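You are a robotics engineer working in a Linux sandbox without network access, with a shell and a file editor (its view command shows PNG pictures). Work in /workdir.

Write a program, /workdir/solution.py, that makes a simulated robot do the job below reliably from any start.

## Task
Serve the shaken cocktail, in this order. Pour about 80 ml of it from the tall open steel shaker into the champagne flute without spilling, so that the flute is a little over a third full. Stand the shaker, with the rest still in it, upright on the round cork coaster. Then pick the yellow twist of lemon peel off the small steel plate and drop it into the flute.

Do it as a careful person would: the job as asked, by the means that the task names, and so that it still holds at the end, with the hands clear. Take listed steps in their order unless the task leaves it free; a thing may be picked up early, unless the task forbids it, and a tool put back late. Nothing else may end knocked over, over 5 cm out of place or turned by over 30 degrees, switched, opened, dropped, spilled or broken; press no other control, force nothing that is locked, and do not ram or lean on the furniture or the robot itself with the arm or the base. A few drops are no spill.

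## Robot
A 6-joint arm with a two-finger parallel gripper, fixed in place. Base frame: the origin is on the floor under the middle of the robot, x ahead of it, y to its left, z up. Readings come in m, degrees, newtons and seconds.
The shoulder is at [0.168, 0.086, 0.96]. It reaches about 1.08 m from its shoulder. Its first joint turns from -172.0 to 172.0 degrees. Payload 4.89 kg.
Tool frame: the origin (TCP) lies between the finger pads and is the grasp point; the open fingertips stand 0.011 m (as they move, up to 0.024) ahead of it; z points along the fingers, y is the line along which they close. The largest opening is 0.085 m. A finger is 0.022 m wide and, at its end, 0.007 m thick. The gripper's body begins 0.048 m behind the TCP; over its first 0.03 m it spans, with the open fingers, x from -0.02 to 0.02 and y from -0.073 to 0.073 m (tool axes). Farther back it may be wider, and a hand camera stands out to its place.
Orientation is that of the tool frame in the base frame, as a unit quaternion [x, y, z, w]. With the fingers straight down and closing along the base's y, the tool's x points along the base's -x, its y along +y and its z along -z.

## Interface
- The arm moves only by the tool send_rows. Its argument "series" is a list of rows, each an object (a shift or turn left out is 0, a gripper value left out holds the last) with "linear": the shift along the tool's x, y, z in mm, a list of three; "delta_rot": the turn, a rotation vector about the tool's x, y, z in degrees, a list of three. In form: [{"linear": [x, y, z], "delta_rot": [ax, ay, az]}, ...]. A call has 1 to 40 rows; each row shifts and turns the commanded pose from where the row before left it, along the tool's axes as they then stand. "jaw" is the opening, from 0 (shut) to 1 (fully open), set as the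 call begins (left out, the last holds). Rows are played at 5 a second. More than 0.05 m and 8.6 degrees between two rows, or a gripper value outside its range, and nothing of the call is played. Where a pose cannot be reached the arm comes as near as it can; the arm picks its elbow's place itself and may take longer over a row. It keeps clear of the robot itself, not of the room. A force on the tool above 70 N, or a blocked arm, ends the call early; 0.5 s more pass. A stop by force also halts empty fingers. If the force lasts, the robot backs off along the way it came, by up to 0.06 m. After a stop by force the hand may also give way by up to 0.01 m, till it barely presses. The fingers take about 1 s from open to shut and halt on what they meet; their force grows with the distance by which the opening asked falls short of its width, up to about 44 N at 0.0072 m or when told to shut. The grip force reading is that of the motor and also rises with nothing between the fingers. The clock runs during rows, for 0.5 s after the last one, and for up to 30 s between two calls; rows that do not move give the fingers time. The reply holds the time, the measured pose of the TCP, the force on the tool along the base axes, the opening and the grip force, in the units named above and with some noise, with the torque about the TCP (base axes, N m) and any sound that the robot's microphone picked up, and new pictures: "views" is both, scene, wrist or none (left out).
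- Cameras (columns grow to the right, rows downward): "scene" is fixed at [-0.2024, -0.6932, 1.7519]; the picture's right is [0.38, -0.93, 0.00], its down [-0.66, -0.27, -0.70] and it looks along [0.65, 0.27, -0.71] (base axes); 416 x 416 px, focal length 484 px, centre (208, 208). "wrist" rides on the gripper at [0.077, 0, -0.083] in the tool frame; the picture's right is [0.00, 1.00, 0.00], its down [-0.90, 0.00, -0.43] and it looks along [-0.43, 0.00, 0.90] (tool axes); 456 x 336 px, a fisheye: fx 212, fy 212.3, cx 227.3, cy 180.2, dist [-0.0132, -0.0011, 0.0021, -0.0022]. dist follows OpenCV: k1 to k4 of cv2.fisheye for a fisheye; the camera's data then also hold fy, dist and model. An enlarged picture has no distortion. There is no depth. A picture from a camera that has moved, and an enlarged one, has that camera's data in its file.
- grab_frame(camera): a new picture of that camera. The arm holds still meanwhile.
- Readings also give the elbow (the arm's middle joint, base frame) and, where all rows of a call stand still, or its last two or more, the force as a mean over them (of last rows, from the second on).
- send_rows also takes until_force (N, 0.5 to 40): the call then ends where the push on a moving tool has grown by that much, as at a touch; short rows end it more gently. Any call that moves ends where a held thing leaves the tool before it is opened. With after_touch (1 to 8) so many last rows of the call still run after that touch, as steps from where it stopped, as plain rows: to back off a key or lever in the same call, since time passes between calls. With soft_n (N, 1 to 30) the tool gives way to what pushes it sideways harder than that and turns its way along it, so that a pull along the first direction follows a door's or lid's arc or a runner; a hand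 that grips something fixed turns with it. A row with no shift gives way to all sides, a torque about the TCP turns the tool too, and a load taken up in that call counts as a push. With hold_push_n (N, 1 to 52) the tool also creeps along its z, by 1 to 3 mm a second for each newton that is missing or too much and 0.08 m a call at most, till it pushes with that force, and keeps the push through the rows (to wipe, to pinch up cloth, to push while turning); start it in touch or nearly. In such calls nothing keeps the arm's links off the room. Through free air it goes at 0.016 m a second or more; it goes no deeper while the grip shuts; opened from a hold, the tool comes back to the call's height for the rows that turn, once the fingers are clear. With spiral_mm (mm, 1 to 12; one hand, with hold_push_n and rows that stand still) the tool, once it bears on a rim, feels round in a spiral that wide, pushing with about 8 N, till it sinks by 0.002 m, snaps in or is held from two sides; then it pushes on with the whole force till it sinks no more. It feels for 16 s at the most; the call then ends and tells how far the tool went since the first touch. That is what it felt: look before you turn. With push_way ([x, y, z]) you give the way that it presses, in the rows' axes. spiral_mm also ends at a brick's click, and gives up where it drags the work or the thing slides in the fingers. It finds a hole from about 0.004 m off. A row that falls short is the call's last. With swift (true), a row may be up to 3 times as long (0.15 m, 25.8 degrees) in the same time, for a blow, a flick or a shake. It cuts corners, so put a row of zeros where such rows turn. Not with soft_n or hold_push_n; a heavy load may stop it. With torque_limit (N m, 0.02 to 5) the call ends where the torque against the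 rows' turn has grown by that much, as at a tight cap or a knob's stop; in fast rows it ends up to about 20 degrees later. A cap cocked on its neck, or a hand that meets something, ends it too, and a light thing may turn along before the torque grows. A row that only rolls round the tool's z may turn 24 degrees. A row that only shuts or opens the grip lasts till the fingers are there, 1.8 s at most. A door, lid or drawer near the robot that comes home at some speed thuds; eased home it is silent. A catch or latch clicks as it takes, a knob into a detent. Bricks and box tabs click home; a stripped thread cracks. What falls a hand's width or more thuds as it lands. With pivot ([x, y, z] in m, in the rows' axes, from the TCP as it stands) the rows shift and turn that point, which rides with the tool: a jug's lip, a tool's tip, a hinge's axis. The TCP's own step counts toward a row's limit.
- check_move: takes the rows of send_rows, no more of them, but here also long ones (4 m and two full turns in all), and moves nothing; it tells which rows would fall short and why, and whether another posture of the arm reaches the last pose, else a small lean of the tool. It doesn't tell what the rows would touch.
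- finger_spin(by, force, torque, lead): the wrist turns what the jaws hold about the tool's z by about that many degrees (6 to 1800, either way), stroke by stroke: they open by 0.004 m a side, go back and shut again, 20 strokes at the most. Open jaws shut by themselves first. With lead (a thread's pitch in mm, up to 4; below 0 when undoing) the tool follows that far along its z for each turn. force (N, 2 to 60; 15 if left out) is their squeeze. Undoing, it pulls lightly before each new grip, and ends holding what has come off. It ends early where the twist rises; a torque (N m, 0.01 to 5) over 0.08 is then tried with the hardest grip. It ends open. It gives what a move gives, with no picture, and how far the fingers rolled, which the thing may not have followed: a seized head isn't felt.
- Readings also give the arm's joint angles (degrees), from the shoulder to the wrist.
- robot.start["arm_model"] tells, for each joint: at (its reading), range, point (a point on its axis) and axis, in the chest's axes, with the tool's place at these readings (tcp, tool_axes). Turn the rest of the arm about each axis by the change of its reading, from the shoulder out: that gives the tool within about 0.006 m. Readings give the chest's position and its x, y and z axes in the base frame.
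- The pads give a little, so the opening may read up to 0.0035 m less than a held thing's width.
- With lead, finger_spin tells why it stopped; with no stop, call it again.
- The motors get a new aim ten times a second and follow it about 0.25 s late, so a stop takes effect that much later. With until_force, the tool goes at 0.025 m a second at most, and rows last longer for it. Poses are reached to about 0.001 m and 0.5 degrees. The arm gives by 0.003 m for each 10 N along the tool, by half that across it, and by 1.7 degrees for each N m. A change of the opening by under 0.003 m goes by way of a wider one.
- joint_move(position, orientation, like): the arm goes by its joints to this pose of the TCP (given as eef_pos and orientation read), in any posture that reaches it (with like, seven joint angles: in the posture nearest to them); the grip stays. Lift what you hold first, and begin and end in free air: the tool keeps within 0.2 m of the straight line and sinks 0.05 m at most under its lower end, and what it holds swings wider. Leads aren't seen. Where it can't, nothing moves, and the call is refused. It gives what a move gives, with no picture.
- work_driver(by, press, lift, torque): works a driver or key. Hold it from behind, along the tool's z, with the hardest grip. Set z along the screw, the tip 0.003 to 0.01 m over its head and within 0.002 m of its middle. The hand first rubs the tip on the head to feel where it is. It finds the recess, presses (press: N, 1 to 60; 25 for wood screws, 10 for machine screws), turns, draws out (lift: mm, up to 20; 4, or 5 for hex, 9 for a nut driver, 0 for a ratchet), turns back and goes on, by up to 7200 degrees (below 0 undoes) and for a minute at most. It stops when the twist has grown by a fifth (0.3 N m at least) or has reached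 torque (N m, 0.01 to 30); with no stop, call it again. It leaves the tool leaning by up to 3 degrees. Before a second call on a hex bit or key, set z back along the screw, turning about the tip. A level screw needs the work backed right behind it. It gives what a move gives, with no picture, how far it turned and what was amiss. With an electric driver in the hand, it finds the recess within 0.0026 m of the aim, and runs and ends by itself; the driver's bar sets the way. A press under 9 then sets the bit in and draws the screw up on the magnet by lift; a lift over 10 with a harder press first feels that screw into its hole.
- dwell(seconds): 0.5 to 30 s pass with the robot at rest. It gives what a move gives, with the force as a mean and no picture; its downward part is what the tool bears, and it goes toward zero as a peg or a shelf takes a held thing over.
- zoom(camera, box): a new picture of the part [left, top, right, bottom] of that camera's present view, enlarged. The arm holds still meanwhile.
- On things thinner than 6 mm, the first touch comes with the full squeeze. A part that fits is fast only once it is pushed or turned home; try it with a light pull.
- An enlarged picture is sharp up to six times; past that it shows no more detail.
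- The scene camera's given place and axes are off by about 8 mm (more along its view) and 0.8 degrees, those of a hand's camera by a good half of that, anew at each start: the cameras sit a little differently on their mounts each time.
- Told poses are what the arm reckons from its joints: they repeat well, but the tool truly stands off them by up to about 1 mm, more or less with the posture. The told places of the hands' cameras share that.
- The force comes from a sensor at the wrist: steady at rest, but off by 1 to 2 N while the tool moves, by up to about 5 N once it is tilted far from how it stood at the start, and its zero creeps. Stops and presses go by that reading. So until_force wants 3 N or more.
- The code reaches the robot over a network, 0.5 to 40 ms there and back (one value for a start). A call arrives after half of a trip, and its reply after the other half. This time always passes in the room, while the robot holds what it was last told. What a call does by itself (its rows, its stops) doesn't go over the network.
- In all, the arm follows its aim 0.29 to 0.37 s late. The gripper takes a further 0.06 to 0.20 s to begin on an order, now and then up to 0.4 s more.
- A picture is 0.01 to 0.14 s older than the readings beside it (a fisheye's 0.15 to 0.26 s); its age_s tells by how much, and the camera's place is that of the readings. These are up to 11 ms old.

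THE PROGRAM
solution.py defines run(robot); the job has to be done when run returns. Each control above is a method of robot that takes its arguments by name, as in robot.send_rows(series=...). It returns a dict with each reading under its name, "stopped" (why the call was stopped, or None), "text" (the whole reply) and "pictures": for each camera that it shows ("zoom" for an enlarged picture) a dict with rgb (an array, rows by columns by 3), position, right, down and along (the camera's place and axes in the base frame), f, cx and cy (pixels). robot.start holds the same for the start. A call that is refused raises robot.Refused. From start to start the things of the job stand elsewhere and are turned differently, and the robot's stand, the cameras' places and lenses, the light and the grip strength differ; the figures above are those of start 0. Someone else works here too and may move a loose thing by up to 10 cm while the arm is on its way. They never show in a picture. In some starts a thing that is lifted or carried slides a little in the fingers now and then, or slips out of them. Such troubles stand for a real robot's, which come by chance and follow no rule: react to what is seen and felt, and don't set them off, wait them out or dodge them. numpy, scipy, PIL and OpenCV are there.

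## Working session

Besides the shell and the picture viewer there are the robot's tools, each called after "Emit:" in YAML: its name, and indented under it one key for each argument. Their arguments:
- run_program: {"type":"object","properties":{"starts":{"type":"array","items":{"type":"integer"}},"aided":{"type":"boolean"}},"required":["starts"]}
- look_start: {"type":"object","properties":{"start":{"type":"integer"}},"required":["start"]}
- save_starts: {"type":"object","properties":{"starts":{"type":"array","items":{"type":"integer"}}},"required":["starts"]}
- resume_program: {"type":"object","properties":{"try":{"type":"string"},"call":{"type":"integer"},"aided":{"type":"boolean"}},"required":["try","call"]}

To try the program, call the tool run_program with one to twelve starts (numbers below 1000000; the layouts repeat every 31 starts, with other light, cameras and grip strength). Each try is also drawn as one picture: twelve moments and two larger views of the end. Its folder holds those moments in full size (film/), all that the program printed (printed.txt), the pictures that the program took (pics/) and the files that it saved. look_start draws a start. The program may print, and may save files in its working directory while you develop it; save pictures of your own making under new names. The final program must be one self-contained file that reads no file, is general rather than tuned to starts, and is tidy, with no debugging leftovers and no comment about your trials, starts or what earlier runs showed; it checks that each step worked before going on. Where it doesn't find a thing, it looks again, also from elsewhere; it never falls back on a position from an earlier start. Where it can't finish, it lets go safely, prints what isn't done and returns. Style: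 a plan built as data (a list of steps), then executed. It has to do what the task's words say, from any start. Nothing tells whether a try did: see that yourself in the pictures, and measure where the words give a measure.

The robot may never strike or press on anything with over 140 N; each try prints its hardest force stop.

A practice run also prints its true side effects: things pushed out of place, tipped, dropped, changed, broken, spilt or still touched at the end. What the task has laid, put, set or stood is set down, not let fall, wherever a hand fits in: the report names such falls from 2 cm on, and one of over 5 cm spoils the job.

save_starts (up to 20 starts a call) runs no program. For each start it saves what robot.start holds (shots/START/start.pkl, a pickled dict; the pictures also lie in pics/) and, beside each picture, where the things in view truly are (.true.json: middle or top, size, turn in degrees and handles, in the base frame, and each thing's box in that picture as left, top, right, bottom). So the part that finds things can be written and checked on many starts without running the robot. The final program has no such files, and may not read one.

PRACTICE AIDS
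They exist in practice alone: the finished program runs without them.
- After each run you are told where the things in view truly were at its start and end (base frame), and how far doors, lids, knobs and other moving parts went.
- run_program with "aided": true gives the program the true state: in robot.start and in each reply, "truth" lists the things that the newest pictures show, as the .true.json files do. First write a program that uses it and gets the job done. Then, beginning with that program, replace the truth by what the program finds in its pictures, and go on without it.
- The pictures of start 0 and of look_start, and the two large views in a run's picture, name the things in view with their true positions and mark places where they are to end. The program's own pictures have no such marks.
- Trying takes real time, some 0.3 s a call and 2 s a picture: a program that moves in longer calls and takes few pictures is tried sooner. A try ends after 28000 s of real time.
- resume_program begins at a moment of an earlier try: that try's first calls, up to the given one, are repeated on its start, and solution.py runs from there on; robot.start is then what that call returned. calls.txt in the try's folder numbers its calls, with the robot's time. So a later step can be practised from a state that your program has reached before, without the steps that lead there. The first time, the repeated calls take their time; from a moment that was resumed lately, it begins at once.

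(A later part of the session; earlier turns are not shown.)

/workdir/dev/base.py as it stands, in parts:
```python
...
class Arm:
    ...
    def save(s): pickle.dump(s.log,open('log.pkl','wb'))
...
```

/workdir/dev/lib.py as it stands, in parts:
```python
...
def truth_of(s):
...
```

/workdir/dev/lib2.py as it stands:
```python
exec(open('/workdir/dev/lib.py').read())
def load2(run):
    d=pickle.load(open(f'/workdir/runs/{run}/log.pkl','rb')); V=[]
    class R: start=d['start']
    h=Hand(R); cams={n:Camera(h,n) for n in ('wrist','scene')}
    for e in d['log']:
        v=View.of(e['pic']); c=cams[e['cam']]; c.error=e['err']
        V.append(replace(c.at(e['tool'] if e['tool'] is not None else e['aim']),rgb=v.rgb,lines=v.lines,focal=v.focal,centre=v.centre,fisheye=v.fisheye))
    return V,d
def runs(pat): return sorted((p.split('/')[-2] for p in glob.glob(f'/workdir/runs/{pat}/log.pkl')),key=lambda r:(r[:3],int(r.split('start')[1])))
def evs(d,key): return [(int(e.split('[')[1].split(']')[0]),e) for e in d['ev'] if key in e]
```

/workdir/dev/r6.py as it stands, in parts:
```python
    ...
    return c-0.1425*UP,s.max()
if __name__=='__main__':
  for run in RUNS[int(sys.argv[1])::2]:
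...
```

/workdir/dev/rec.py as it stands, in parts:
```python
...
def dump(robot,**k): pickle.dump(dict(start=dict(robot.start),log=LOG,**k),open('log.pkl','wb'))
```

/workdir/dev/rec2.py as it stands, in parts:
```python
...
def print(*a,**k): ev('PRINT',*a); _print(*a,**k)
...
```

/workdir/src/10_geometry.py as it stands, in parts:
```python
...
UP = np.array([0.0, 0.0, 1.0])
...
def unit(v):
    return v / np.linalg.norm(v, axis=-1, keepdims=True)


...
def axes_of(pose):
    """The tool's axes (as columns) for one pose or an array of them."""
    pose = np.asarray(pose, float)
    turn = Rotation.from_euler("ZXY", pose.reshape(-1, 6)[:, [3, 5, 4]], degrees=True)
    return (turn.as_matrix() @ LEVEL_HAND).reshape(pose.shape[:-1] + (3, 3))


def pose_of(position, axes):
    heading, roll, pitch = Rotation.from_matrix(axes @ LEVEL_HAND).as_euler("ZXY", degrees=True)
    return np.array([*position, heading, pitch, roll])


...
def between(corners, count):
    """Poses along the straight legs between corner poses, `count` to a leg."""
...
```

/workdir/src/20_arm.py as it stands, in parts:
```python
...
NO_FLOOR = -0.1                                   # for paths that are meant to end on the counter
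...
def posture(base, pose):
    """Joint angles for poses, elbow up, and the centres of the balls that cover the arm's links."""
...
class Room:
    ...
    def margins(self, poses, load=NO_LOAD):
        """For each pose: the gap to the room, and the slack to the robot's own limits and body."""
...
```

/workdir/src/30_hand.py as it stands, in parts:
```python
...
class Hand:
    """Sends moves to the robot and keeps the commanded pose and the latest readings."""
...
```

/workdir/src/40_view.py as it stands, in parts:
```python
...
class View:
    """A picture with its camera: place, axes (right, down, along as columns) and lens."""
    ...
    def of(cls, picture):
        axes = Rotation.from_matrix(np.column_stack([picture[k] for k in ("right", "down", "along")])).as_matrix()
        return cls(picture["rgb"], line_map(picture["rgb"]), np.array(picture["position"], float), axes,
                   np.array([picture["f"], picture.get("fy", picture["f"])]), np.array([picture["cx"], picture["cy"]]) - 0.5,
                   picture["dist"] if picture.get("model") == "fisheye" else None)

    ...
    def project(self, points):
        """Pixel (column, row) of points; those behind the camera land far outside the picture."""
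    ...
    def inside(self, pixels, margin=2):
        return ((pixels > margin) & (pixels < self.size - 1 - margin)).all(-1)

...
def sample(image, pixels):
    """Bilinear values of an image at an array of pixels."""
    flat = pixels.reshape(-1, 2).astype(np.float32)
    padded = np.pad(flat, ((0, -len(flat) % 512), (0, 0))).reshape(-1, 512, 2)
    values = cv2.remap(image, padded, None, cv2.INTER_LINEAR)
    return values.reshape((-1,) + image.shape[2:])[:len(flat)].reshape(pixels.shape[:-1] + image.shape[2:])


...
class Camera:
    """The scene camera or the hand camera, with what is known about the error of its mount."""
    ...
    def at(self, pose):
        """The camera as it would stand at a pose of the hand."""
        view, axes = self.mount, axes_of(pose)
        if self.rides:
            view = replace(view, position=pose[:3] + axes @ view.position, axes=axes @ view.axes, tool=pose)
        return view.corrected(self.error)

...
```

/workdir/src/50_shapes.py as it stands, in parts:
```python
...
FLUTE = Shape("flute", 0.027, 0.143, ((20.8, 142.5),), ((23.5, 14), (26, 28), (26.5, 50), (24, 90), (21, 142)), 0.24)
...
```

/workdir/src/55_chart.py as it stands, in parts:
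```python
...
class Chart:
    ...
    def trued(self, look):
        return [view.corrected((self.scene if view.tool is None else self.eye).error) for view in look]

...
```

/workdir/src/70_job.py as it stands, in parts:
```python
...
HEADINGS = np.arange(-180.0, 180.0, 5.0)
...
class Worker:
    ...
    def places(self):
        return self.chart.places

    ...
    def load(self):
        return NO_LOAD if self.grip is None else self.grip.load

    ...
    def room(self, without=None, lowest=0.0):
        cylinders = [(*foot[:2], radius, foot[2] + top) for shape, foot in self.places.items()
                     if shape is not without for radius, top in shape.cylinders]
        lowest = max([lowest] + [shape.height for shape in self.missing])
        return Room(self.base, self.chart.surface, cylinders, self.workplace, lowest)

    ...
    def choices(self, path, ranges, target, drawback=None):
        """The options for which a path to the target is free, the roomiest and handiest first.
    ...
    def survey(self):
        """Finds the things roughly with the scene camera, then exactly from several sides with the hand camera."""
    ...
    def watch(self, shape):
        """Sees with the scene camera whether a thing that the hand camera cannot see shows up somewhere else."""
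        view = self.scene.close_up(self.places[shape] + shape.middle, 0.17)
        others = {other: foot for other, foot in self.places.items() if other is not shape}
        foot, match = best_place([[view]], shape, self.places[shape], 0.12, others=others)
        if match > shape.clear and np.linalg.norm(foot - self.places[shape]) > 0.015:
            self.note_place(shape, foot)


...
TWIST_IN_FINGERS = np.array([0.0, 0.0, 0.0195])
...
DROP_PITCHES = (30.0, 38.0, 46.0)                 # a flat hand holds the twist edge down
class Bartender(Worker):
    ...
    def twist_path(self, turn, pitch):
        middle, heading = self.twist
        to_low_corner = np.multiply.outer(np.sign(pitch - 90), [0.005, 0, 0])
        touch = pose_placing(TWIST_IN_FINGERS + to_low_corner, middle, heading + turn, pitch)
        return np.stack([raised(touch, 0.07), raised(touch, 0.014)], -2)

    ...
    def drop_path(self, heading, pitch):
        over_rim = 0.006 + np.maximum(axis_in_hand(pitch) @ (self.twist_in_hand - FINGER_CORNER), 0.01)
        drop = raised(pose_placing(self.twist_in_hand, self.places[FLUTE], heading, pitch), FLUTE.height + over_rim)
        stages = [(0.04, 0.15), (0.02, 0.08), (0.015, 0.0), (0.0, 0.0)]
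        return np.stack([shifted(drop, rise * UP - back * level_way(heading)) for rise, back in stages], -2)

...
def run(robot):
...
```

View /workdir/runs/035_start184/film.png

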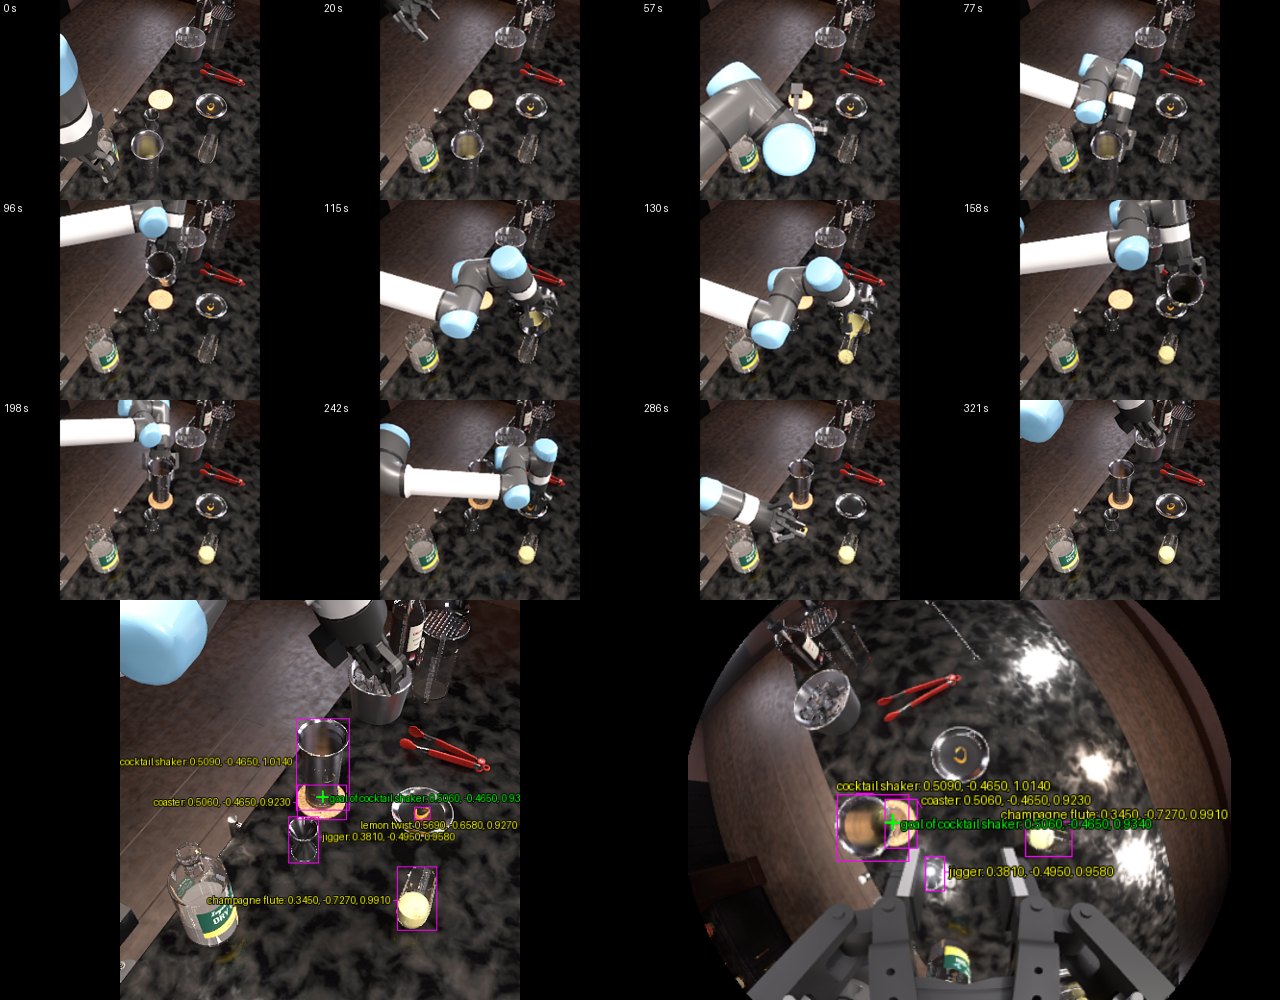

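```bash
cd /workdir; ls runs/035_start184/film; cat runs/035_start184/printed.txt; for n in 155 162 170 178 185; do cat runs/035_start184/pics/${n}_zoom.json; echo; done; cat > dev/u2.py <<'P'
exec(open('dev/lib2.py').read())
K=184
r=[r for r in runs('029_*')+runs('030_*')+runs('020_*') if int(r.split('start')[1])%31==K%31][0]
d=pickle.load(open(f'runs/{r}/log.pkl','rb')); print(r)
class R: start=d['start']
b=Bartender(R); b.chart.places={globals()[n.upper()]:v for n,v in d['places'].items()}; P=b.places; T=truth_of(K)
b.workplace=list(P.values())+[np.append(T['shaker'],.92)]; print(b.base,P[FLUTE]); print(R.start['arm_model'])
b.twist=(np.append(T['twist'],.9255),177.); b.hand.aim=b.twist_path(180,90)[0]; b.twist_in_hand=TWIST_IN_FINGERS
for extra in (None,b.bad_ground):
    o=b.choices(b.drop_path,(HEADINGS,DROP_PITCHES),FLUTE,extra); print(o[:12].T)
for opt in [(-25,46),(-30,46),(-20,46),(-25,38)]:
    p=b.drop_path(*map(float,opt)); j,c=posture(b.base,p); print(opt,j.round(),b.room(without=FLUTE,lowest=NO_FLOOR).margins(p))
p=b.drop_path(*o[0]); j,c=posture(b.base,p); print(c[1].round(3))
P
OMP_NUM_THREADS=1 python dev/u2.py
```

```text
00_0s.png
01_20s.png
02_57s.png
03_77s.png
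04_96s.png
05_115s.png
06_130s.png
07_158s.png
08_198s.png
09_242s.png
10_286s.png
11_321s.png
Could not drop the twist into the flute: stopped in row 9: the arm was blocked (forearm on something outside); the commanded pose is now the measured one
Could not drop the twist into the flute: stopped in row 9: the arm was blocked (forearm on something outside); the commanded pose is now the measured one
Could not drop the twist into the flute: stopped in row 9: the arm was blocked (forearm on something outside); the commanded pose is now the measured one
Could not drop the twist into the flute: stopped in row 9: the arm was blocked; the commanded pose is now the measured one
Could not drop the twist into the flute: stopped in row 9: the arm was blocked (forearm on something outside); the commanded pose is now the measured one
Not done: drop the twist into the flute; take the hand clear
{"position": [0.2523, -0.5681, 1.2437], "right": [-0.8632, -0.5048, -0.0019], "down": [-0.4514, 0.7737, -0.4445], "along": [0.2259, -0.3827, -0.8958], "f": 641.6, "cx": 227.0, "cy": 349.9, "age_s": 0.205}
{"position": [0.2535, -0.5664, 1.2445], "right": [-0.8638, -0.5038, 0.0018], "down": [-0.4517, 0.7727, -0.4461], "along": [0.2234, -0.3861, -0.8951], "f": 641.6, "cx": 227.0, "cy": 349.9, "age_s": 0.191}
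{"position": [0.2523, -0.5681, 1.2437], "right": [-0.8647, -0.5024, 0.0023], "down": [-0.4503, 0.7732, -0.4465], "along": [0.2226, -0.3871, -0.8948], "f": 641.6, "cx": 227.0, "cy": 349.9, "age_s": 0.202}
{"position": [0.2514, -0.568, 1.2429], "right": [-0.865, -0.5018, -0.0011], "down": [-0.4489, 0.7749, -0.4448], "along": [0.2241, -0.3844, -0.8956], "f": 641.6, "cx": 227.0, "cy": 349.9, "age_s": 0.19}
{"position": [0.2529, -0.567, 1.244], "right": [-0.8656, -0.5007, 0.0014], "down": [-0.4482, 0.7738, -0.4476], "along": [0.223, -0.388, -0.8943], "f": 641.6, "cx": 227.0, "cy": 349.9, "age_s": 0.182}
030_start153
[0.0599 0.     0.9599] [ 0.3446 -0.7285  0.9201]
{'at': [-96.55, 11.78, 0.0, 49.95, 61.83, 90.06, -96.55], 'range': [[-170.0, 170.0], [-95.0, 112.0], [0.0, 0.0], [2.0, 164.0], [-66.0, 273.0], [-170.0, 170.0], [-175.0, 175.0]], 'point': [[0.06, 0.0, 0.0], [0.1971, -0.0157, 0.0], [0.1971, -0.0157, 0.0], [0.0571, -0.087, 0.4161], [0.0177, -0.43, 0.6017], [0.1439, -0.4444, 0.6017], [0.1324, -0.544, 0.5019]], 'axis': [[0.0, 0.0, 1.0], [0.9935, -0.114, 0.0], [0.0, 0.0, 0.0], [0.9935, -0.114, 0.0], [-0.9935, 0.114, 0.0], [0.114, 0.9935, -0.0018], [-0.0012, -0.0017, -1.0]], 'slides': [False, False, False, False, False, False, False], 'tcp': [0.1322, -0.5442, 0.3599], 'tool_axes': [[-1.0, -0.0001, 0.0012], [-0.0001, 1.0, -0.0017], [-0.0012, -0.0017, -1.0]]}
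[[-150. -145. -140. -150. -145. -140. -135. -130. -125. -135.  -35. -120.]
 [  38.   38.   38.   46.   46.   46.   46.   46.   46.   38.   46.   46.]]
[[-150. -145. -140. -150. -145. -140. -135. -130. -135. -125. -120. -115.]
 [  38.   38.   38.   46.   46.   46.   46.   46.   38.   46.   46.   46.]]
(-25, 46) [[-105.   12.   90.  112.   47.  104.]
 [ -98.   18.   87.  121.   48.  113.]
 [ -91.   25.   80.  126.   51.  121.]
 [ -91.   25.   82.  128.   51.  121.]] (array([0.0238, 0.0466, 0.0573, 0.0574]), array([0.0578, 0.0607, 0.0651, 0.0651]))
(-30, 46) [[-104.    9.   95.  119.   48.  112.]
 [ -97.   16.   91.  128.   50.  120.]
 [ -91.   24.   83.  132.   53.  128.]
 [ -91.   24.   84.  134.   53.  128.]] (array([0.0251, 0.0483, 0.0592, 0.0555]), array([0.0602, 0.0643, 0.0695, 0.0695]))
(-20, 46) [[-105.   16.   84.  105.   46.   97.]
 [ -99.   20.   83.  114.   47.  106.]
 [ -92.   26.   77.  120.   49.  115.]
 [ -92.   26.   79.  122.   49.  115.]] (array([0.0213, 0.0412, 0.056 , 0.0562]), array([0.0564, 0.0582, 0.0615, 0.0615]))
(-25, 38) [[-107.   12.   94.  116.   39.  103.]
 [-100.   18.   92.  128.   40.  113.]
 [ -93.   24.   85.  135.   43.  123.]
 [ -93.   25.   87.  137.   43.  123.]] (array([0.0142, 0.0389, 0.0511, 0.0446]), array([0.0414, 0.0447, 0.0499, 0.0499]))
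[[ 0.238 -0.023  1.085]
 [ 0.257 -0.052  1.122]
 [ 0.275 -0.081  1.16 ]
 [ 0.294 -0.11   1.197]
 [ 0.313 -0.14   1.235]
 [ 0.331 -0.169  1.272]
 [ 0.354 -0.154  1.272]
 [ 0.291 -0.195  1.272]
 [ 0.227 -0.235  1.272]
 [ 0.221 -0.239  1.272]
 [ 0.244 -0.276  1.272]
 [ 0.268 -0.313  1.271]
 [ 0.291 -0.349  1.271]
 [ 0.314 -0.386  1.27 ]
 [ 0.338 -0.423  1.269]
 [ 0.361 -0.459  1.269]
 [ 0.385 -0.496  1.268]
 [ 0.408 -0.533  1.268]
 [ 0.432 -0.57   1.267]
 [ 0.413 -0.581  1.267]
 [ 0.453 -0.556  1.267]
 [ 0.493 -0.531  1.267]
 [ 0.533 -0.505  1.267]
 [ 0.531 -0.489  1.268]
 [ 0.551 -0.521  1.266]
 [ 0.572 -0.553  1.264]
 [ 0.592 -0.585  1.261]
 [ 0.606 -0.578  1.274]
 [ 0.583 -0.591  1.253]
 [ 0.56  -0.604  1.232]
 [ 0.536 -0.618  1.211]
 [ 0.513 -0.631  1.19 ]
 [ 0.49  -0.645  1.169]]
```

```bash
cd /workdir; cat >> dev/u2.py <<'P'
print('-----')
p=b.drop_path(-60.,38.); pp=between(p,4); j,c=posture(b.base,pp); print(j.round(1)); print(b.room(without=FLUTE,lowest=NO_FLOOR).margins(pp))
print(b.eye.at(p[0]).position)
for i in (0,3,4): print(i); print((c[i]-b.base)[:23].round(3).T)
for k,v in R.start['pictures'].items(): print(k,v['position'])
P
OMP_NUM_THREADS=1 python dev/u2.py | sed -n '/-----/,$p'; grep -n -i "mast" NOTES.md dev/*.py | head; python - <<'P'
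from PIL import Image
fs=['runs/035_start184/film/10_286s.png','runs/035_start184/pics/054_wrist.png','runs/035_start184/pics/061_wrist.png','runs/035_start184/pics/100_wrist.png','runs/035_start184/pics/106_wrist.png','runs/035_start184/pics/113_wrist.png']
s=Image.new('RGB',(3*456,2*416))
for i,f in enumerate(fs): s.paste(Image.open(f),(i%3*456,i//3*416))
s.save('v/s.png')
P
```

```text
-----
[[-93.8  -0.9 117.6 163.5  64.  157.6]
 [-92.5   2.  115.6 164.8  65.  158.6]
 [-91.3   4.7 113.6 165.9  65.9 159.5]
 [-90.1   7.4 111.4 166.7  66.7 160.3]
 [-89.1  10.1 109.2 167.4  67.5 161.1]
 [-88.   12.7 106.1 167.3  68.3 161.9]
 [-87.   15.3 103.  167.1  69.1 162.6]
 [-86.   17.9  99.8 166.7  69.8 163.3]
 [-85.1  20.5  96.4 166.1  70.5 163.9]
 [-85.1  20.7  96.7 166.6  70.5 163.9]
 [-85.1  20.9  97.  167.1  70.5 163.9]
 [-85.1  21.2  97.3 167.7  70.5 163.9]
 [-85.1  21.4  97.5 168.2  70.5 163.9]]
(array([ 0.0218,  0.0066, -0.0068, -0.0174, -0.0251, -0.0267, -0.0275, -0.0213, -0.008 , -0.0099, -0.0117, -0.0132, -0.0145]), array([0.0247, 0.0228, 0.021 , 0.0193, 0.0178, 0.0162, 0.0148, 0.0134, 0.0122, 0.0122, 0.0122, 0.0122, 0.0122]))
[ 0.2536 -0.5695  1.2446]
0
[[ 0.138  0.138  0.138  0.138  0.138  0.138  0.165  0.09   0.015  0.007  0.005  0.002 -0.    -0.003 -0.005 -0.008 -0.01  -0.013 -0.016 -0.038  0.01   0.057  0.104]
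 [-0.007 -0.006 -0.005 -0.004 -0.003 -0.003 -0.004  0.     0.005  0.006 -0.033 -0.072 -0.111 -0.149 -0.188 -0.227 -0.266 -0.305 -0.343 -0.342 -0.345 -0.348 -0.351]
 [ 0.17   0.221  0.272  0.323  0.374  0.425  0.425  0.425  0.425  0.425  0.405  0.386  0.366  0.347  0.327  0.307  0.288  0.268  0.249  0.249  0.249  0.249  0.249]]
3
[[ 0.138  0.138  0.138  0.138  0.138  0.138  0.165  0.09   0.015  0.007  0.007  0.007  0.007  0.007  0.006  0.006  0.006  0.006  0.006 -0.016  0.031  0.079  0.126]
 [-0.022 -0.029 -0.035 -0.042 -0.049 -0.055 -0.055 -0.055 -0.055 -0.055 -0.093 -0.131 -0.169 -0.207 -0.246 -0.284 -0.322 -0.36  -0.398 -0.398 -0.398 -0.398 -0.399]
 [ 0.169  0.219  0.27   0.32   0.371  0.421  0.421  0.421  0.421  0.421  0.4    0.379  0.358  0.337  0.316  0.295  0.274  0.253  0.232  0.232  0.232  0.232  0.232]]
4
[[ 0.138  0.139  0.139  0.139  0.139  0.139  0.166  0.091  0.016  0.008  0.009  0.009  0.01   0.011  0.011  0.012  0.012  0.013  0.014 -0.008  0.039  0.086  0.134]
 [-0.027 -0.036 -0.045 -0.054 -0.063 -0.072 -0.072 -0.073 -0.074 -0.074 -0.112 -0.15  -0.188 -0.226 -0.264 -0.302 -0.34  -0.378 -0.416 -0.416 -0.416 -0.415 -0.414]
 [ 0.167  0.218  0.268  0.318  0.368  0.418  0.418  0.418  0.418  0.418  0.397  0.376  0.355  0.333  0.312  0.291  0.27   0.248  0.227  0.227  0.227  0.227  0.227]]
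scene [ 0.1728 -1.1852  1.5826]
wrist [ 0.0552 -0.5447  1.403 ]
```

View /workdir/v/s.png

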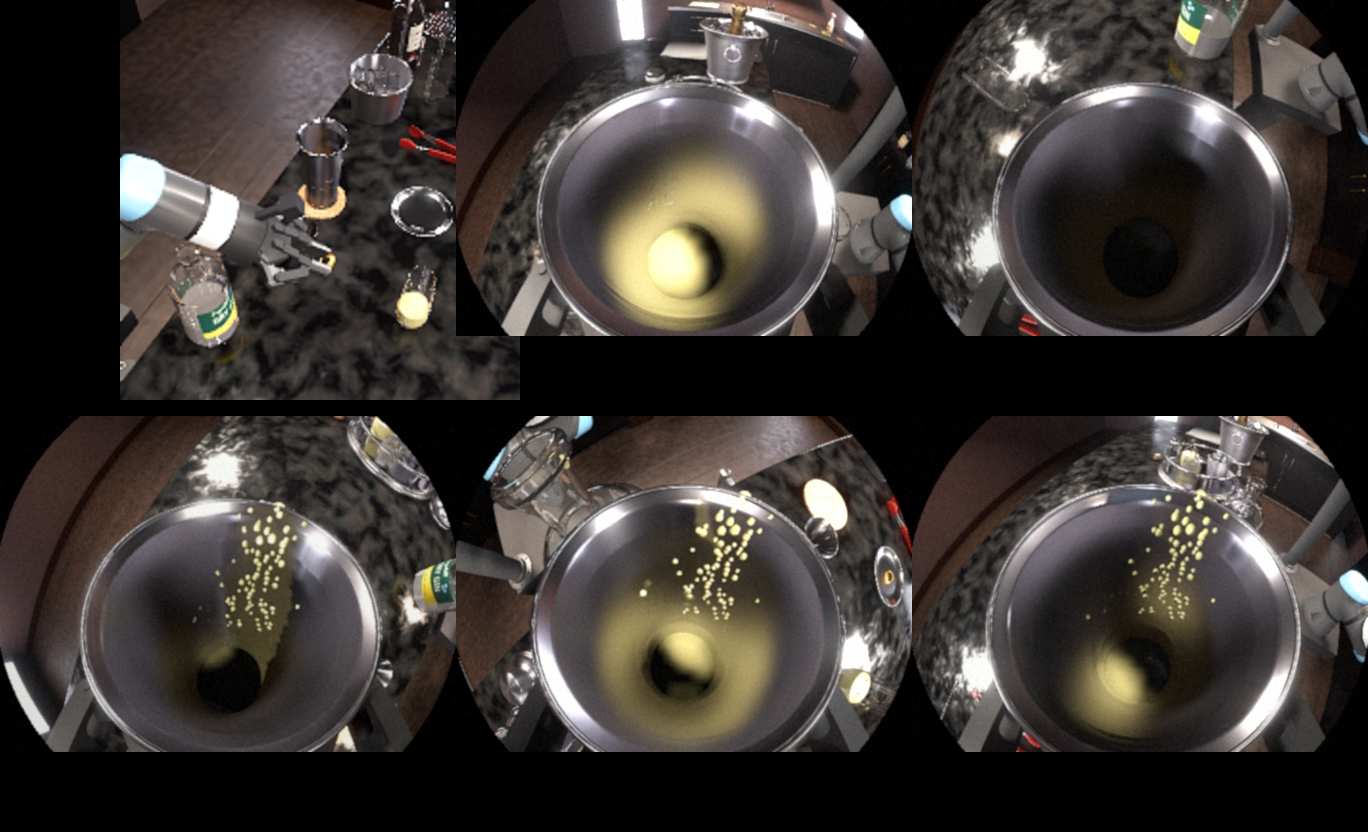

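```bash
cd /workdir; head -45 runs/035_start184/calls.txt | tr '\n' ';'; echo; ls runs/035_start184/pics | grep png | head -30 | tr '\n' ' '; cat runs/035_start184/pics/000_wrist.json; echo; cat runs/035_start184/pics/000_scene.json; echo;  cat runs/035_start184/pics/003_zoom.json; echo; cat runs/035_start184/pics/011_zoom.json
```

```text
1 1.4 s dwell;2 3.2 s send_rows;3 3.3 s zoom;4 3.4 s zoom;5 3.4 s zoom;6 3.5 s zoom;7 8.4 s check_move;8 13.2 s send_rows;9 14.6 s dwell;10 14.6 s zoom;11 14.7 s zoom;12 14.7 s zoom;13 14.8 s zoom;14 15.1 s check_move;15 18.1 s send_rows;16 19.4 s dwell;17 19.5 s zoom;18 19.6 s zoom;19 19.6 s zoom;20 19.7 s zoom;21 30.9 s check_move;22 39.5 s send_rows;23 40.4 s send_rows;24 41.7 s dwell;25 41.7 s zoom;26 41.8 s zoom;27 41.9 s zoom;28 42.0 s zoom;29 57.3 s dwell;30 59.1 s send_rows;31 60.0 s check_move;32 66.4 s send_rows;33 67.7 s dwell;34 67.8 s zoom;35 70.4 s send_rows;36 71.8 s dwell;37 71.8 s zoom;38 74.7 s send_rows;39 77.3 s send_rows;40 78.6 s dwell;41 78.6 s grab_frame;42 84.3 s send_rows;43 85.7 s dwell;44 85.7 s grab_frame;45 89.0 s dwell;
000_scene.png 000_wrist.png 003_zoom.png 004_zoom.png 005_zoom.png 006_zoom.png 012_zoom.png 013_zoom.png 014_zoom.png 015_zoom.png 019_zoom.png 020_zoom.png 021_zoom.png 023_zoom.png 030_zoom.png 031_zoom.png 032_zoom.png 033_zoom.png 041_zoom.png 045_zoom.png 050_wrist.png 054_wrist.png 061_wrist.png 062_zoom.png 069_wrist.png 070_zoom.png 074_wrist.png 078_wrist.png 079_zoom.png 083_wrist.png {"position": [-0.0492, -0.5595, 1.3945], "right": [-0.0003, 1.0, -0.0011], "down": [0.9024, 0.0008, 0.4308], "along": [0.4308, -0.0009, -0.9024], "f": 212.0, "cx": 227.3, "cy": 180.2, "fy": 212.3, "dist": [-0.0132, -0.0011, 0.0021, -0.0022], "model": "fisheye", "age_s": 0.206}
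{"position": [-0.1128, -0.7886, 1.8275], "right": [0.469, -0.8832, 0.0], "down": [-0.6989, -0.3711, -0.6114], "along": [0.54, 0.2868, -0.7913], "f": 571.5, "cx": 208.0, "cy": 208.0, "age_s": 0.045}
{"position": [-0.1128, -0.7886, 1.8275], "right": [0.469, -0.8832, 0.0], "down": [-0.6989, -0.3711, -0.6114], "along": [0.54, 0.2868, -0.7913], "f": 1143.0, "cx": 416.0, "cy": 416.0, "age_s": 0.038}cat: runs/035_start184/pics/011_zoom.json: No such file or directory
```

Emit:
save_starts:
  starts: [184]

```text
shots/184: start.pkl, pics/000_scene.true.json, pics/000_wrist.true.json
```

```bash
cd /workdir; cat > dev/resurvey.py <<'P'
exec(open('dev/lib2.py').read())
from PIL import Image
import os
def pic(f):
    j=json.load(open(f[:-4]+'.json')); j['rgb']=np.array(Image.open(f).convert('RGB')); return j
def looks_of(run):
    D=f'runs/{run}/pics/'; w0=pic(D+'000_wrist.png'); s0=pic(D+'000_scene.png')
    ref=pickle.load(open('shots/184/start.pkl','rb'))
    class R: start=ref
    m=Camera(Hand(R),'wrist').mount
    def tool(j):
        v=View.of(j); ax=v.axes@m.axes.T; return pose_of(v.position-ax@m.position,ax)
    t=tool(w0); R.start=dict(ref,pictures=dict(wrist=w0,scene=s0),eef_pos=t[:3],orientation=Rotation.from_matrix(axes_of(t)).as_quat())
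    b=Bartender(R); fs=sorted(glob.glob(D+'*_zoom.png')); looks=[]
    for i in range(0,28,4):
        js=[pic(f) for f in fs[i:i+4]]
        if i and np.ptp([j['position'] for j in js],axis=0).max()>0.002: break
        L=[]
        for j in js:
            v=View.of(j); L.append(replace((b.eye.at(tool(j)) if i else b.scene.mount),rgb=v.rgb,lines=v.lines,focal=v.focal,centre=v.centre,fisheye=None))
        looks.append(L)
    return b,looks
def replay(run,verbose=True):
    b,looks=looks_of(run); T=truth_of(int(run.split('start')[1])); it=iter(looks); LOG=[]
    b.hand.set_opening=lambda *a:0; b.go_and_face=lambda *a:0
    b.scene.panorama=b.eye.panorama=lambda *a:next(it)
    bp=globals()['best_place']
    def spy(l,sh,c,reach,*a,**k):
        r=bp(l,sh,c,reach,*a,**k)
        if verbose and reach>0.1: print('  ',sh.name,len(l),r[0].round(3),round(r[1],3),'err',round(1e3*np.linalg.norm(r[0][:2]-T[sh.name])))
        return r
    globals()['best_place']=spy
    try: b.survey()
    except StopIteration: print('wants more looks')
    globals()['best_place']=bp
    print(run,len(looks),{s.name:round(1e3*np.linalg.norm(p[:2]-T[s.name])) for s,p in b.places.items()})
    return b,looks,T
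if __name__=='__main__':
    for r in sys.argv[1:]: b,looks,T=replay(r)
P
OMP_NUM_THREADS=1 python dev/resurvey.py 035_start184
python - <<'P'
from PIL import Image
import glob
fs=sorted(glob.glob('/workdir/runs/035_start184/pics/*_zoom.png'))[:16]
s=Image.new('RGB',(1400,1400))
for i,f in enumerate(fs):
    k,q=divmod(i,4); s.paste(Image.open(f).resize((350,350)),(k%2*700+q//2*350,k//2*700+q%2*350))
s.save('/workdir/v/s.png')
P
```

```text
   plate 1 [ 0.572 -0.661  0.92 ] 0.687 err 3
   coaster 1 [ 0.506 -0.463  0.92 ] 0.629 err 2
   shaker 1 [ 0.218 -0.568  0.92 ] 0.44 err 4
   bottle 1 [ 1.028 -0.484  0.92 ] 0.29 err 856
   plate 2 [ 0.568 -0.656  0.92 ] 0.637 err 5
   coaster 2 [ 0.505 -0.464  0.92 ] 0.866 err 1
   jigger 2 [ 0.38  -0.494  0.92 ] 0.628 err 1
   shaker 2 [ 0.222 -0.568  0.92 ] 0.437 err 4
   bottle 2 [ 0.368 -0.312  0.92 ] 0.387 err 227
   flute 4 [ 0.344 -0.729  0.92 ] 0.413 err 2
035_start184 4 {'plate': 1, 'coaster': 0, 'jigger': 1, 'shaker': 0, 'bottle': 230, 'flute': 2}
```

View /workdir/v/s.png

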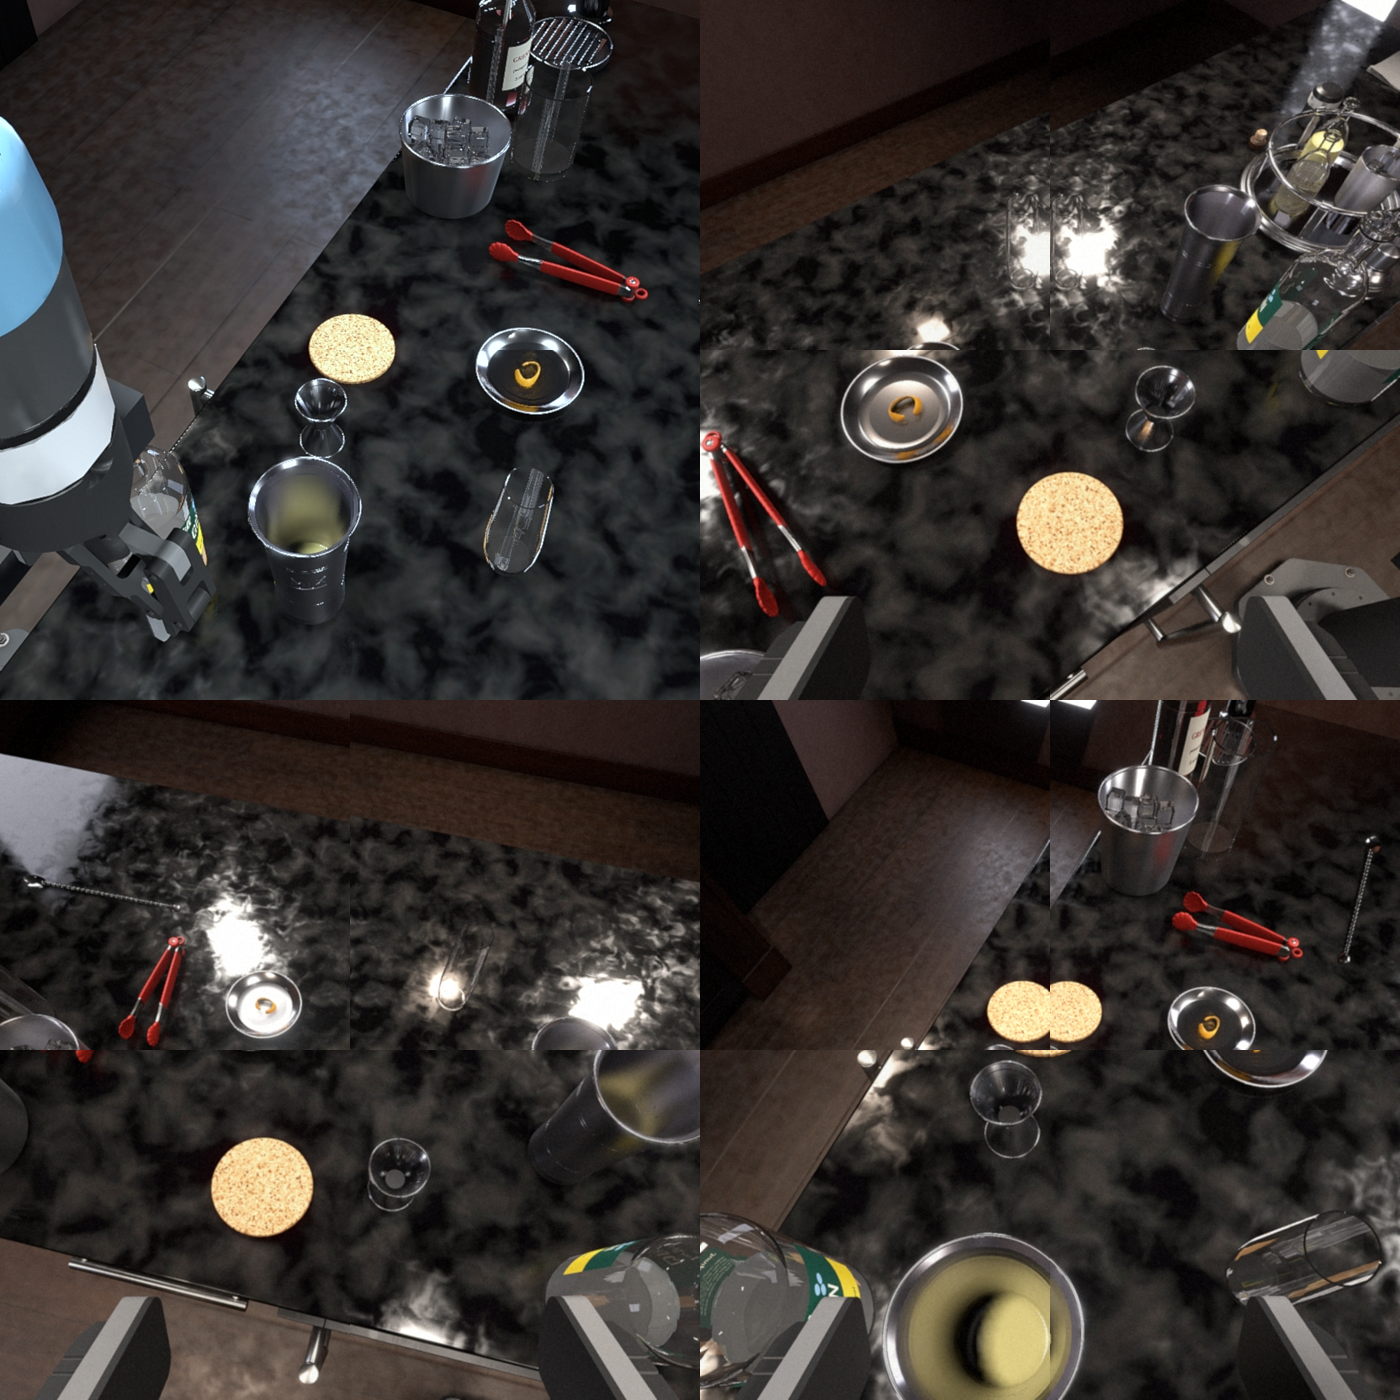

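```bash
cd /workdir; cat > dev/bot1.py <<'P'
__name__='x'
exec(open('dev/resurvey.py').read())
os.makedirs('v/sv',exist_ok=True)
part=int(sys.argv[1])
rs=sorted(p.split('/')[1] for p in glob.glob('runs/0[23][0-9]_start*') if p.split('/')[1][:3] in ('020','029','030','032','033','034','035'))
for r in rs[part::2]:
    try:
        b,looks,T=replay(r,False)
        pickle.dump(dict(looks=[[replace(v,lines=None) for v in L] for L in looks],eye=b.eye.error,scene=b.scene.error,places={s.name:p for s,p in b.places.items()},T=T),open(f'v/sv/{r}.pkl','wb')) if 0 else None
        pickle.dump(dict(eye=b.eye.error,scene=b.scene.error,places={s.name:p for s,p in b.places.items()}),open(f'v/sv/{r}.pkl','wb'))
    except Exception as e: print(r,'ERR',repr(e))
    sys.stdout.flush()
P
ls -d runs/0[23]*_start* | cut -c6-8 | sort | uniq -c | tr '\n' ' '
export OMP_NUM_THREADS=1; (python dev/bot1.py 0 > v/b0.txt 2>&1 &) ; timeout 570 python dev/bot1.py 1 > v/b1.txt 2>&1; sort v/b0.txt v/b1.txt
```

```text
     12 020       1 021       1 022      12 023       1 024       1 025       1 026       1 027       1 028      12 029      12 030       1 031       8 032       6 033      12 034      12 035 020_start125 4 {'plate': 1, 'coaster': 1, 'jigger': 1, 'shaker': 1, 'bottle': 1, 'flute': 1}
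020_start126 4 {'plate': 1, 'coaster': 0, 'jigger': 1, 'shaker': 1, 'bottle': 1, 'flute': 1}
020_start128 5 {'plate': 2, 'coaster': 2, 'shaker': 1, 'jigger': 1, 'flute': 1, 'bottle': 2}
020_start129 4 {'plate': 1, 'coaster': 1, 'jigger': 1, 'shaker': 0, 'bottle': 1, 'flute': 1}
020_start130 4 {'plate': 2, 'coaster': 1, 'jigger': 2, 'shaker': 2, 'bottle': 1, 'flute': 1}
020_start131 4 {'plate': 1, 'coaster': 1, 'jigger': 2, 'shaker': 0, 'bottle': 2, 'flute': 1}
020_start132 4 {'plate': 0, 'coaster': 0, 'jigger': 0, 'shaker': 1, 'bottle': 1, 'flute': 0}
020_start133 4 {'plate': 0, 'coaster': 1, 'jigger': 1, 'shaker': 1, 'bottle': 1, 'flute': 0}
020_start134 4 {'plate': 1, 'coaster': 1, 'jigger': 1, 'shaker': 1, 'bottle': 1, 'flute': 3}
020_start135 4 {'plate': 1, 'coaster': 0, 'jigger': 1, 'shaker': 1, 'bottle': 1, 'flute': 0}
020_start136 4 {'plate': 1, 'coaster': 1, 'jigger': 1, 'shaker': 2, 'bottle': 1, 'flute': 2}
020_start137 4 {'plate': 1, 'coaster': 1, 'jigger': 1, 'shaker': 1, 'bottle': 1, 'flute': 1}
029_start138 4 {'plate': 3, 'coaster': 2, 'jigger': 2, 'shaker': 2, 'bottle': 3, 'flute': 3}
029_start139 4 {'plate': 2, 'coaster': 2, 'jigger': 1, 'shaker': 2, 'bottle': 1, 'flute': 3}
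029_start140 4 {'plate': 1, 'coaster': 1, 'jigger': 1, 'shaker': 1, 'bottle': 1, 'flute': 2}
029_start141 4 {'plate': 1, 'coaster': 1, 'jigger': 1, 'shaker': 0, 'bottle': 1, 'flute': 0}
029_start142 4 {'plate': 1, 'coaster': 1, 'jigger': 1, 'shaker': 1, 'bottle': 1, 'flute': 2}
029_start143 4 {'plate': 1, 'coaster': 0, 'jigger': 1, 'shaker': 1, 'bottle': 1, 'flute': 2}
029_start144 4 {'plate': 2, 'coaster': 1, 'jigger': 1, 'shaker': 1, 'bottle': 1, 'flute': 3}
029_start145 4 {'plate': 1, 'coaster': 1, 'jigger': 1, 'shaker': 0, 'bottle': 1, 'flute': 4}
029_start146 4 {'plate': 1, 'coaster': 1, 'jigger': 1, 'shaker': 1, 'bottle': 1, 'flute': 3}
029_start147 4 {'plate': 3, 'coaster': 3, 'jigger': 3, 'shaker': 1, 'bottle': 1, 'flute': 2}
029_start148 4 {'plate': 2, 'coaster': 7, 'jigger': 5, 'shaker': 5, 'bottle': 5, 'flute': 4}
029_start149 4 {'plate': 1, 'coaster': 1, 'jigger': 1, 'shaker': 1, 'bottle': 1, 'flute': 2}
030_start139 4 {'plate': 1, 'coaster': 2, 'jigger': 1, 'shaker': 2, 'bottle': 1, 'flute': 2}
030_start150 4 {'plate': 0, 'coaster': 0, 'jigger': 0, 'shaker': 0, 'bottle': 1, 'flute': 1}
030_start151 4 {'plate': 1, 'coaster': 1, 'jigger': 1, 'shaker': 1, 'bottle': 1, 'flute': 1}
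030_start152 4 {'plate': 1, 'coaster': 1, 'jigger': 1, 'shaker': 0, 'bottle': 1, 'flute': 1}
030_start153 4 {'plate': 1, 'coaster': 1, 'jigger': 1, 'shaker': 0, 'bottle': 0, 'flute': 1}
030_start154 4 {'plate': 1, 'coaster': 0, 'jigger': 1, 'shaker': 2, 'bottle': 0, 'flute': 1}
030_start155 4 {'plate': 1, 'coaster': 1, 'jigger': 0, 'shaker': 1, 'bottle': 0, 'flute': 2}
030_start156 4 {'plate': 1, 'coaster': 1, 'jigger': 0, 'shaker': 1, 'bottle': 1, 'flute': 2}
030_start157 4 {'plate': 2, 'coaster': 1, 'jigger': 0, 'shaker': 0, 'bottle': 0, 'flute': 1}
030_start158 4 {'plate': 1, 'coaster': 2, 'jigger': 1, 'shaker': 1, 'bottle': 0, 'flute': 2}
030_start159 4 {'plate': 1, 'coaster': 1, 'jigger': 0, 'shaker': 1, 'bottle': 1, 'flute': 1}
030_start160 4 {'plate': 1, 'coaster': 1, 'jigger': 0, 'shaker': 1, 'bottle': 1, 'flute': 0}
032_start150 4 {'plate': 0, 'coaster': 0, 'jigger': 0, 'shaker': 0, 'bottle': 1, 'flute': 2}
032_start151 4 {'plate': 1, 'coaster': 1, 'jigger': 1, 'shaker': 2, 'bottle': 2, 'flute': 2}
032_start152 4 {'plate': 1, 'coaster': 1, 'jigger': 1, 'shaker': 0, 'bottle': 1, 'flute': 2}
032_start153 4 {'plate': 2, 'coaster': 1, 'jigger': 1, 'shaker': 0, 'bottle': 0, 'flute': 0}
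032_start154 4 {'plate': 1, 'coaster': 0, 'jigger': 1, 'shaker': 2, 'bottle': 0, 'flute': 1}
032_start156 4 {'plate': 1, 'coaster': 1, 'jigger': 0, 'shaker': 1, 'bottle': 1, 'flute': 2}
032_start157 4 {'plate': 2, 'coaster': 1, 'jigger': 0, 'shaker': 1, 'bottle': 0, 'flute': 1}
032_start160 4 {'plate': 1, 'coaster': 1, 'jigger': 1, 'shaker': 1, 'bottle': 1, 'flute': 0}
033_start139 4 {'plate': 1, 'coaster': 2, 'jigger': 1, 'shaker': 2, 'bottle': 1, 'flute': 2}
033_start152 4 {'plate': 1, 'coaster': 1, 'jigger': 1, 'shaker': 1, 'bottle': 1, 'flute': 1}
033_start153 4 {'plate': 1, 'coaster': 1, 'jigger': 1, 'shaker': 0, 'bottle': 1, 'flute': 1}
033_start156 4 {'plate': 1, 'coaster': 1, 'jigger': 0, 'shaker': 1, 'bottle': 1, 'flute': 1}
033_start160 4 {'plate': 1, 'coaster': 1, 'jigger': 1, 'shaker': 1, 'bottle': 1, 'flute': 1}
```

```bash
cd /workdir; cat > dev/bot2.py <<'P'
__name__='x'
exec(open('dev/resurvey.py').read())
from PIL import Image
tiles=[]
for r in sys.argv[1:]:
    b,looks=looks_of(r); c=pickle.load(open(f'v/sv/{r}.pkl','rb')); b.eye.error,b.scene.error=c['eye'],c['scene']; T=truth_of(int(r.split('start')[1]))
    row=[]
    for L in looks[:4]:
        L=b.chart.trued(L); foot=np.append(T['bottle'],.92); im=np.zeros((250,120,3),np.uint8)
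        for v in L:
            h=np.arange(240,-10,-1)[:,None]/1000; x=np.arange(-60,60)[None,:]/1000
            d=unit(np.append((foot-v.position)[:2],0)); n=np.array([d[1],-d[0],0])
            u=v.project(foot+h[...,None]*UP+x[...,None]*n); ok=v.inside(u,0); im[ok]=sample(v.rgb,u)[ok]
        row.append(im)
    tiles.append(np.hstack(row))
while len(tiles)%3: tiles.append(tiles[0]*0)
Image.fromarray(np.vstack([np.hstack(tiles[i:i+3]) for i in range(0,len(tiles),3)])).save('v/s.png')
P
sleep 200; sort v/b0.txt v/b1.txt | grep "^03[45]" | cut -c1-120; pgrep -f bot1.py
```

```text
034_start161 4 {'plate': 1, 'coaster': 1, 'jigger': 1, 'shaker': 2, 'bottle': 0, 'flute': 2}
034_start163 4 {'plate': 2, 'coaster': 1, 'jigger': 1, 'shaker': 1, 'bottle': 2, 'flute': 1}
034_start165 4 {'plate': 1, 'coaster': 2, 'jigger': 1, 'shaker': 1, 'bottle': 2, 'flute': 1}
034_start167 4 {'plate': 2, 'coaster': 3, 'jigger': 2, 'shaker': 2, 'bottle': 2, 'flute': 2}
034_start169 4 {'plate': 1, 'coaster': 1, 'jigger': 0, 'shaker': 1, 'bottle': 1, 'flute': 3}
034_start171 4 {'plate': 1, 'coaster': 1, 'jigger': 1, 'shaker': 1, 'bottle': 1, 'flute': 1}
035_start173 4 {'plate': 1, 'coaster': 2, 'jigger': 1, 'shaker': 1, 'bottle': 2, 'flute': 2}
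035_start175 4 {'plate': 1, 'coaster': 0, 'jigger': 0, 'shaker': 1, 'bottle': 1, 'flute': 1}
035_start177 4 {'plate': 1, 'coaster': 2, 'jigger': 1, 'shaker': 0, 'bottle': 1, 'flute': 4}
11268
```

```bash
cd /workdir; export OMP_NUM_THREADS=1; sed -i "s/^    try:/    if os.path.exists(f'v\/sv\/{r}.pkl'): continue\n    try:/" dev/bot1.py; (setsid python dev/bot1.py 1 > v/b2.txt 2>&1 &); python dev/bot2.py 020_start128 020_start125 029_start138 029_start139 029_start143 029_start148 030_start150 030_start153 030_start157 034_start161 034_start163 035_start177
```

```text
(no output)
```

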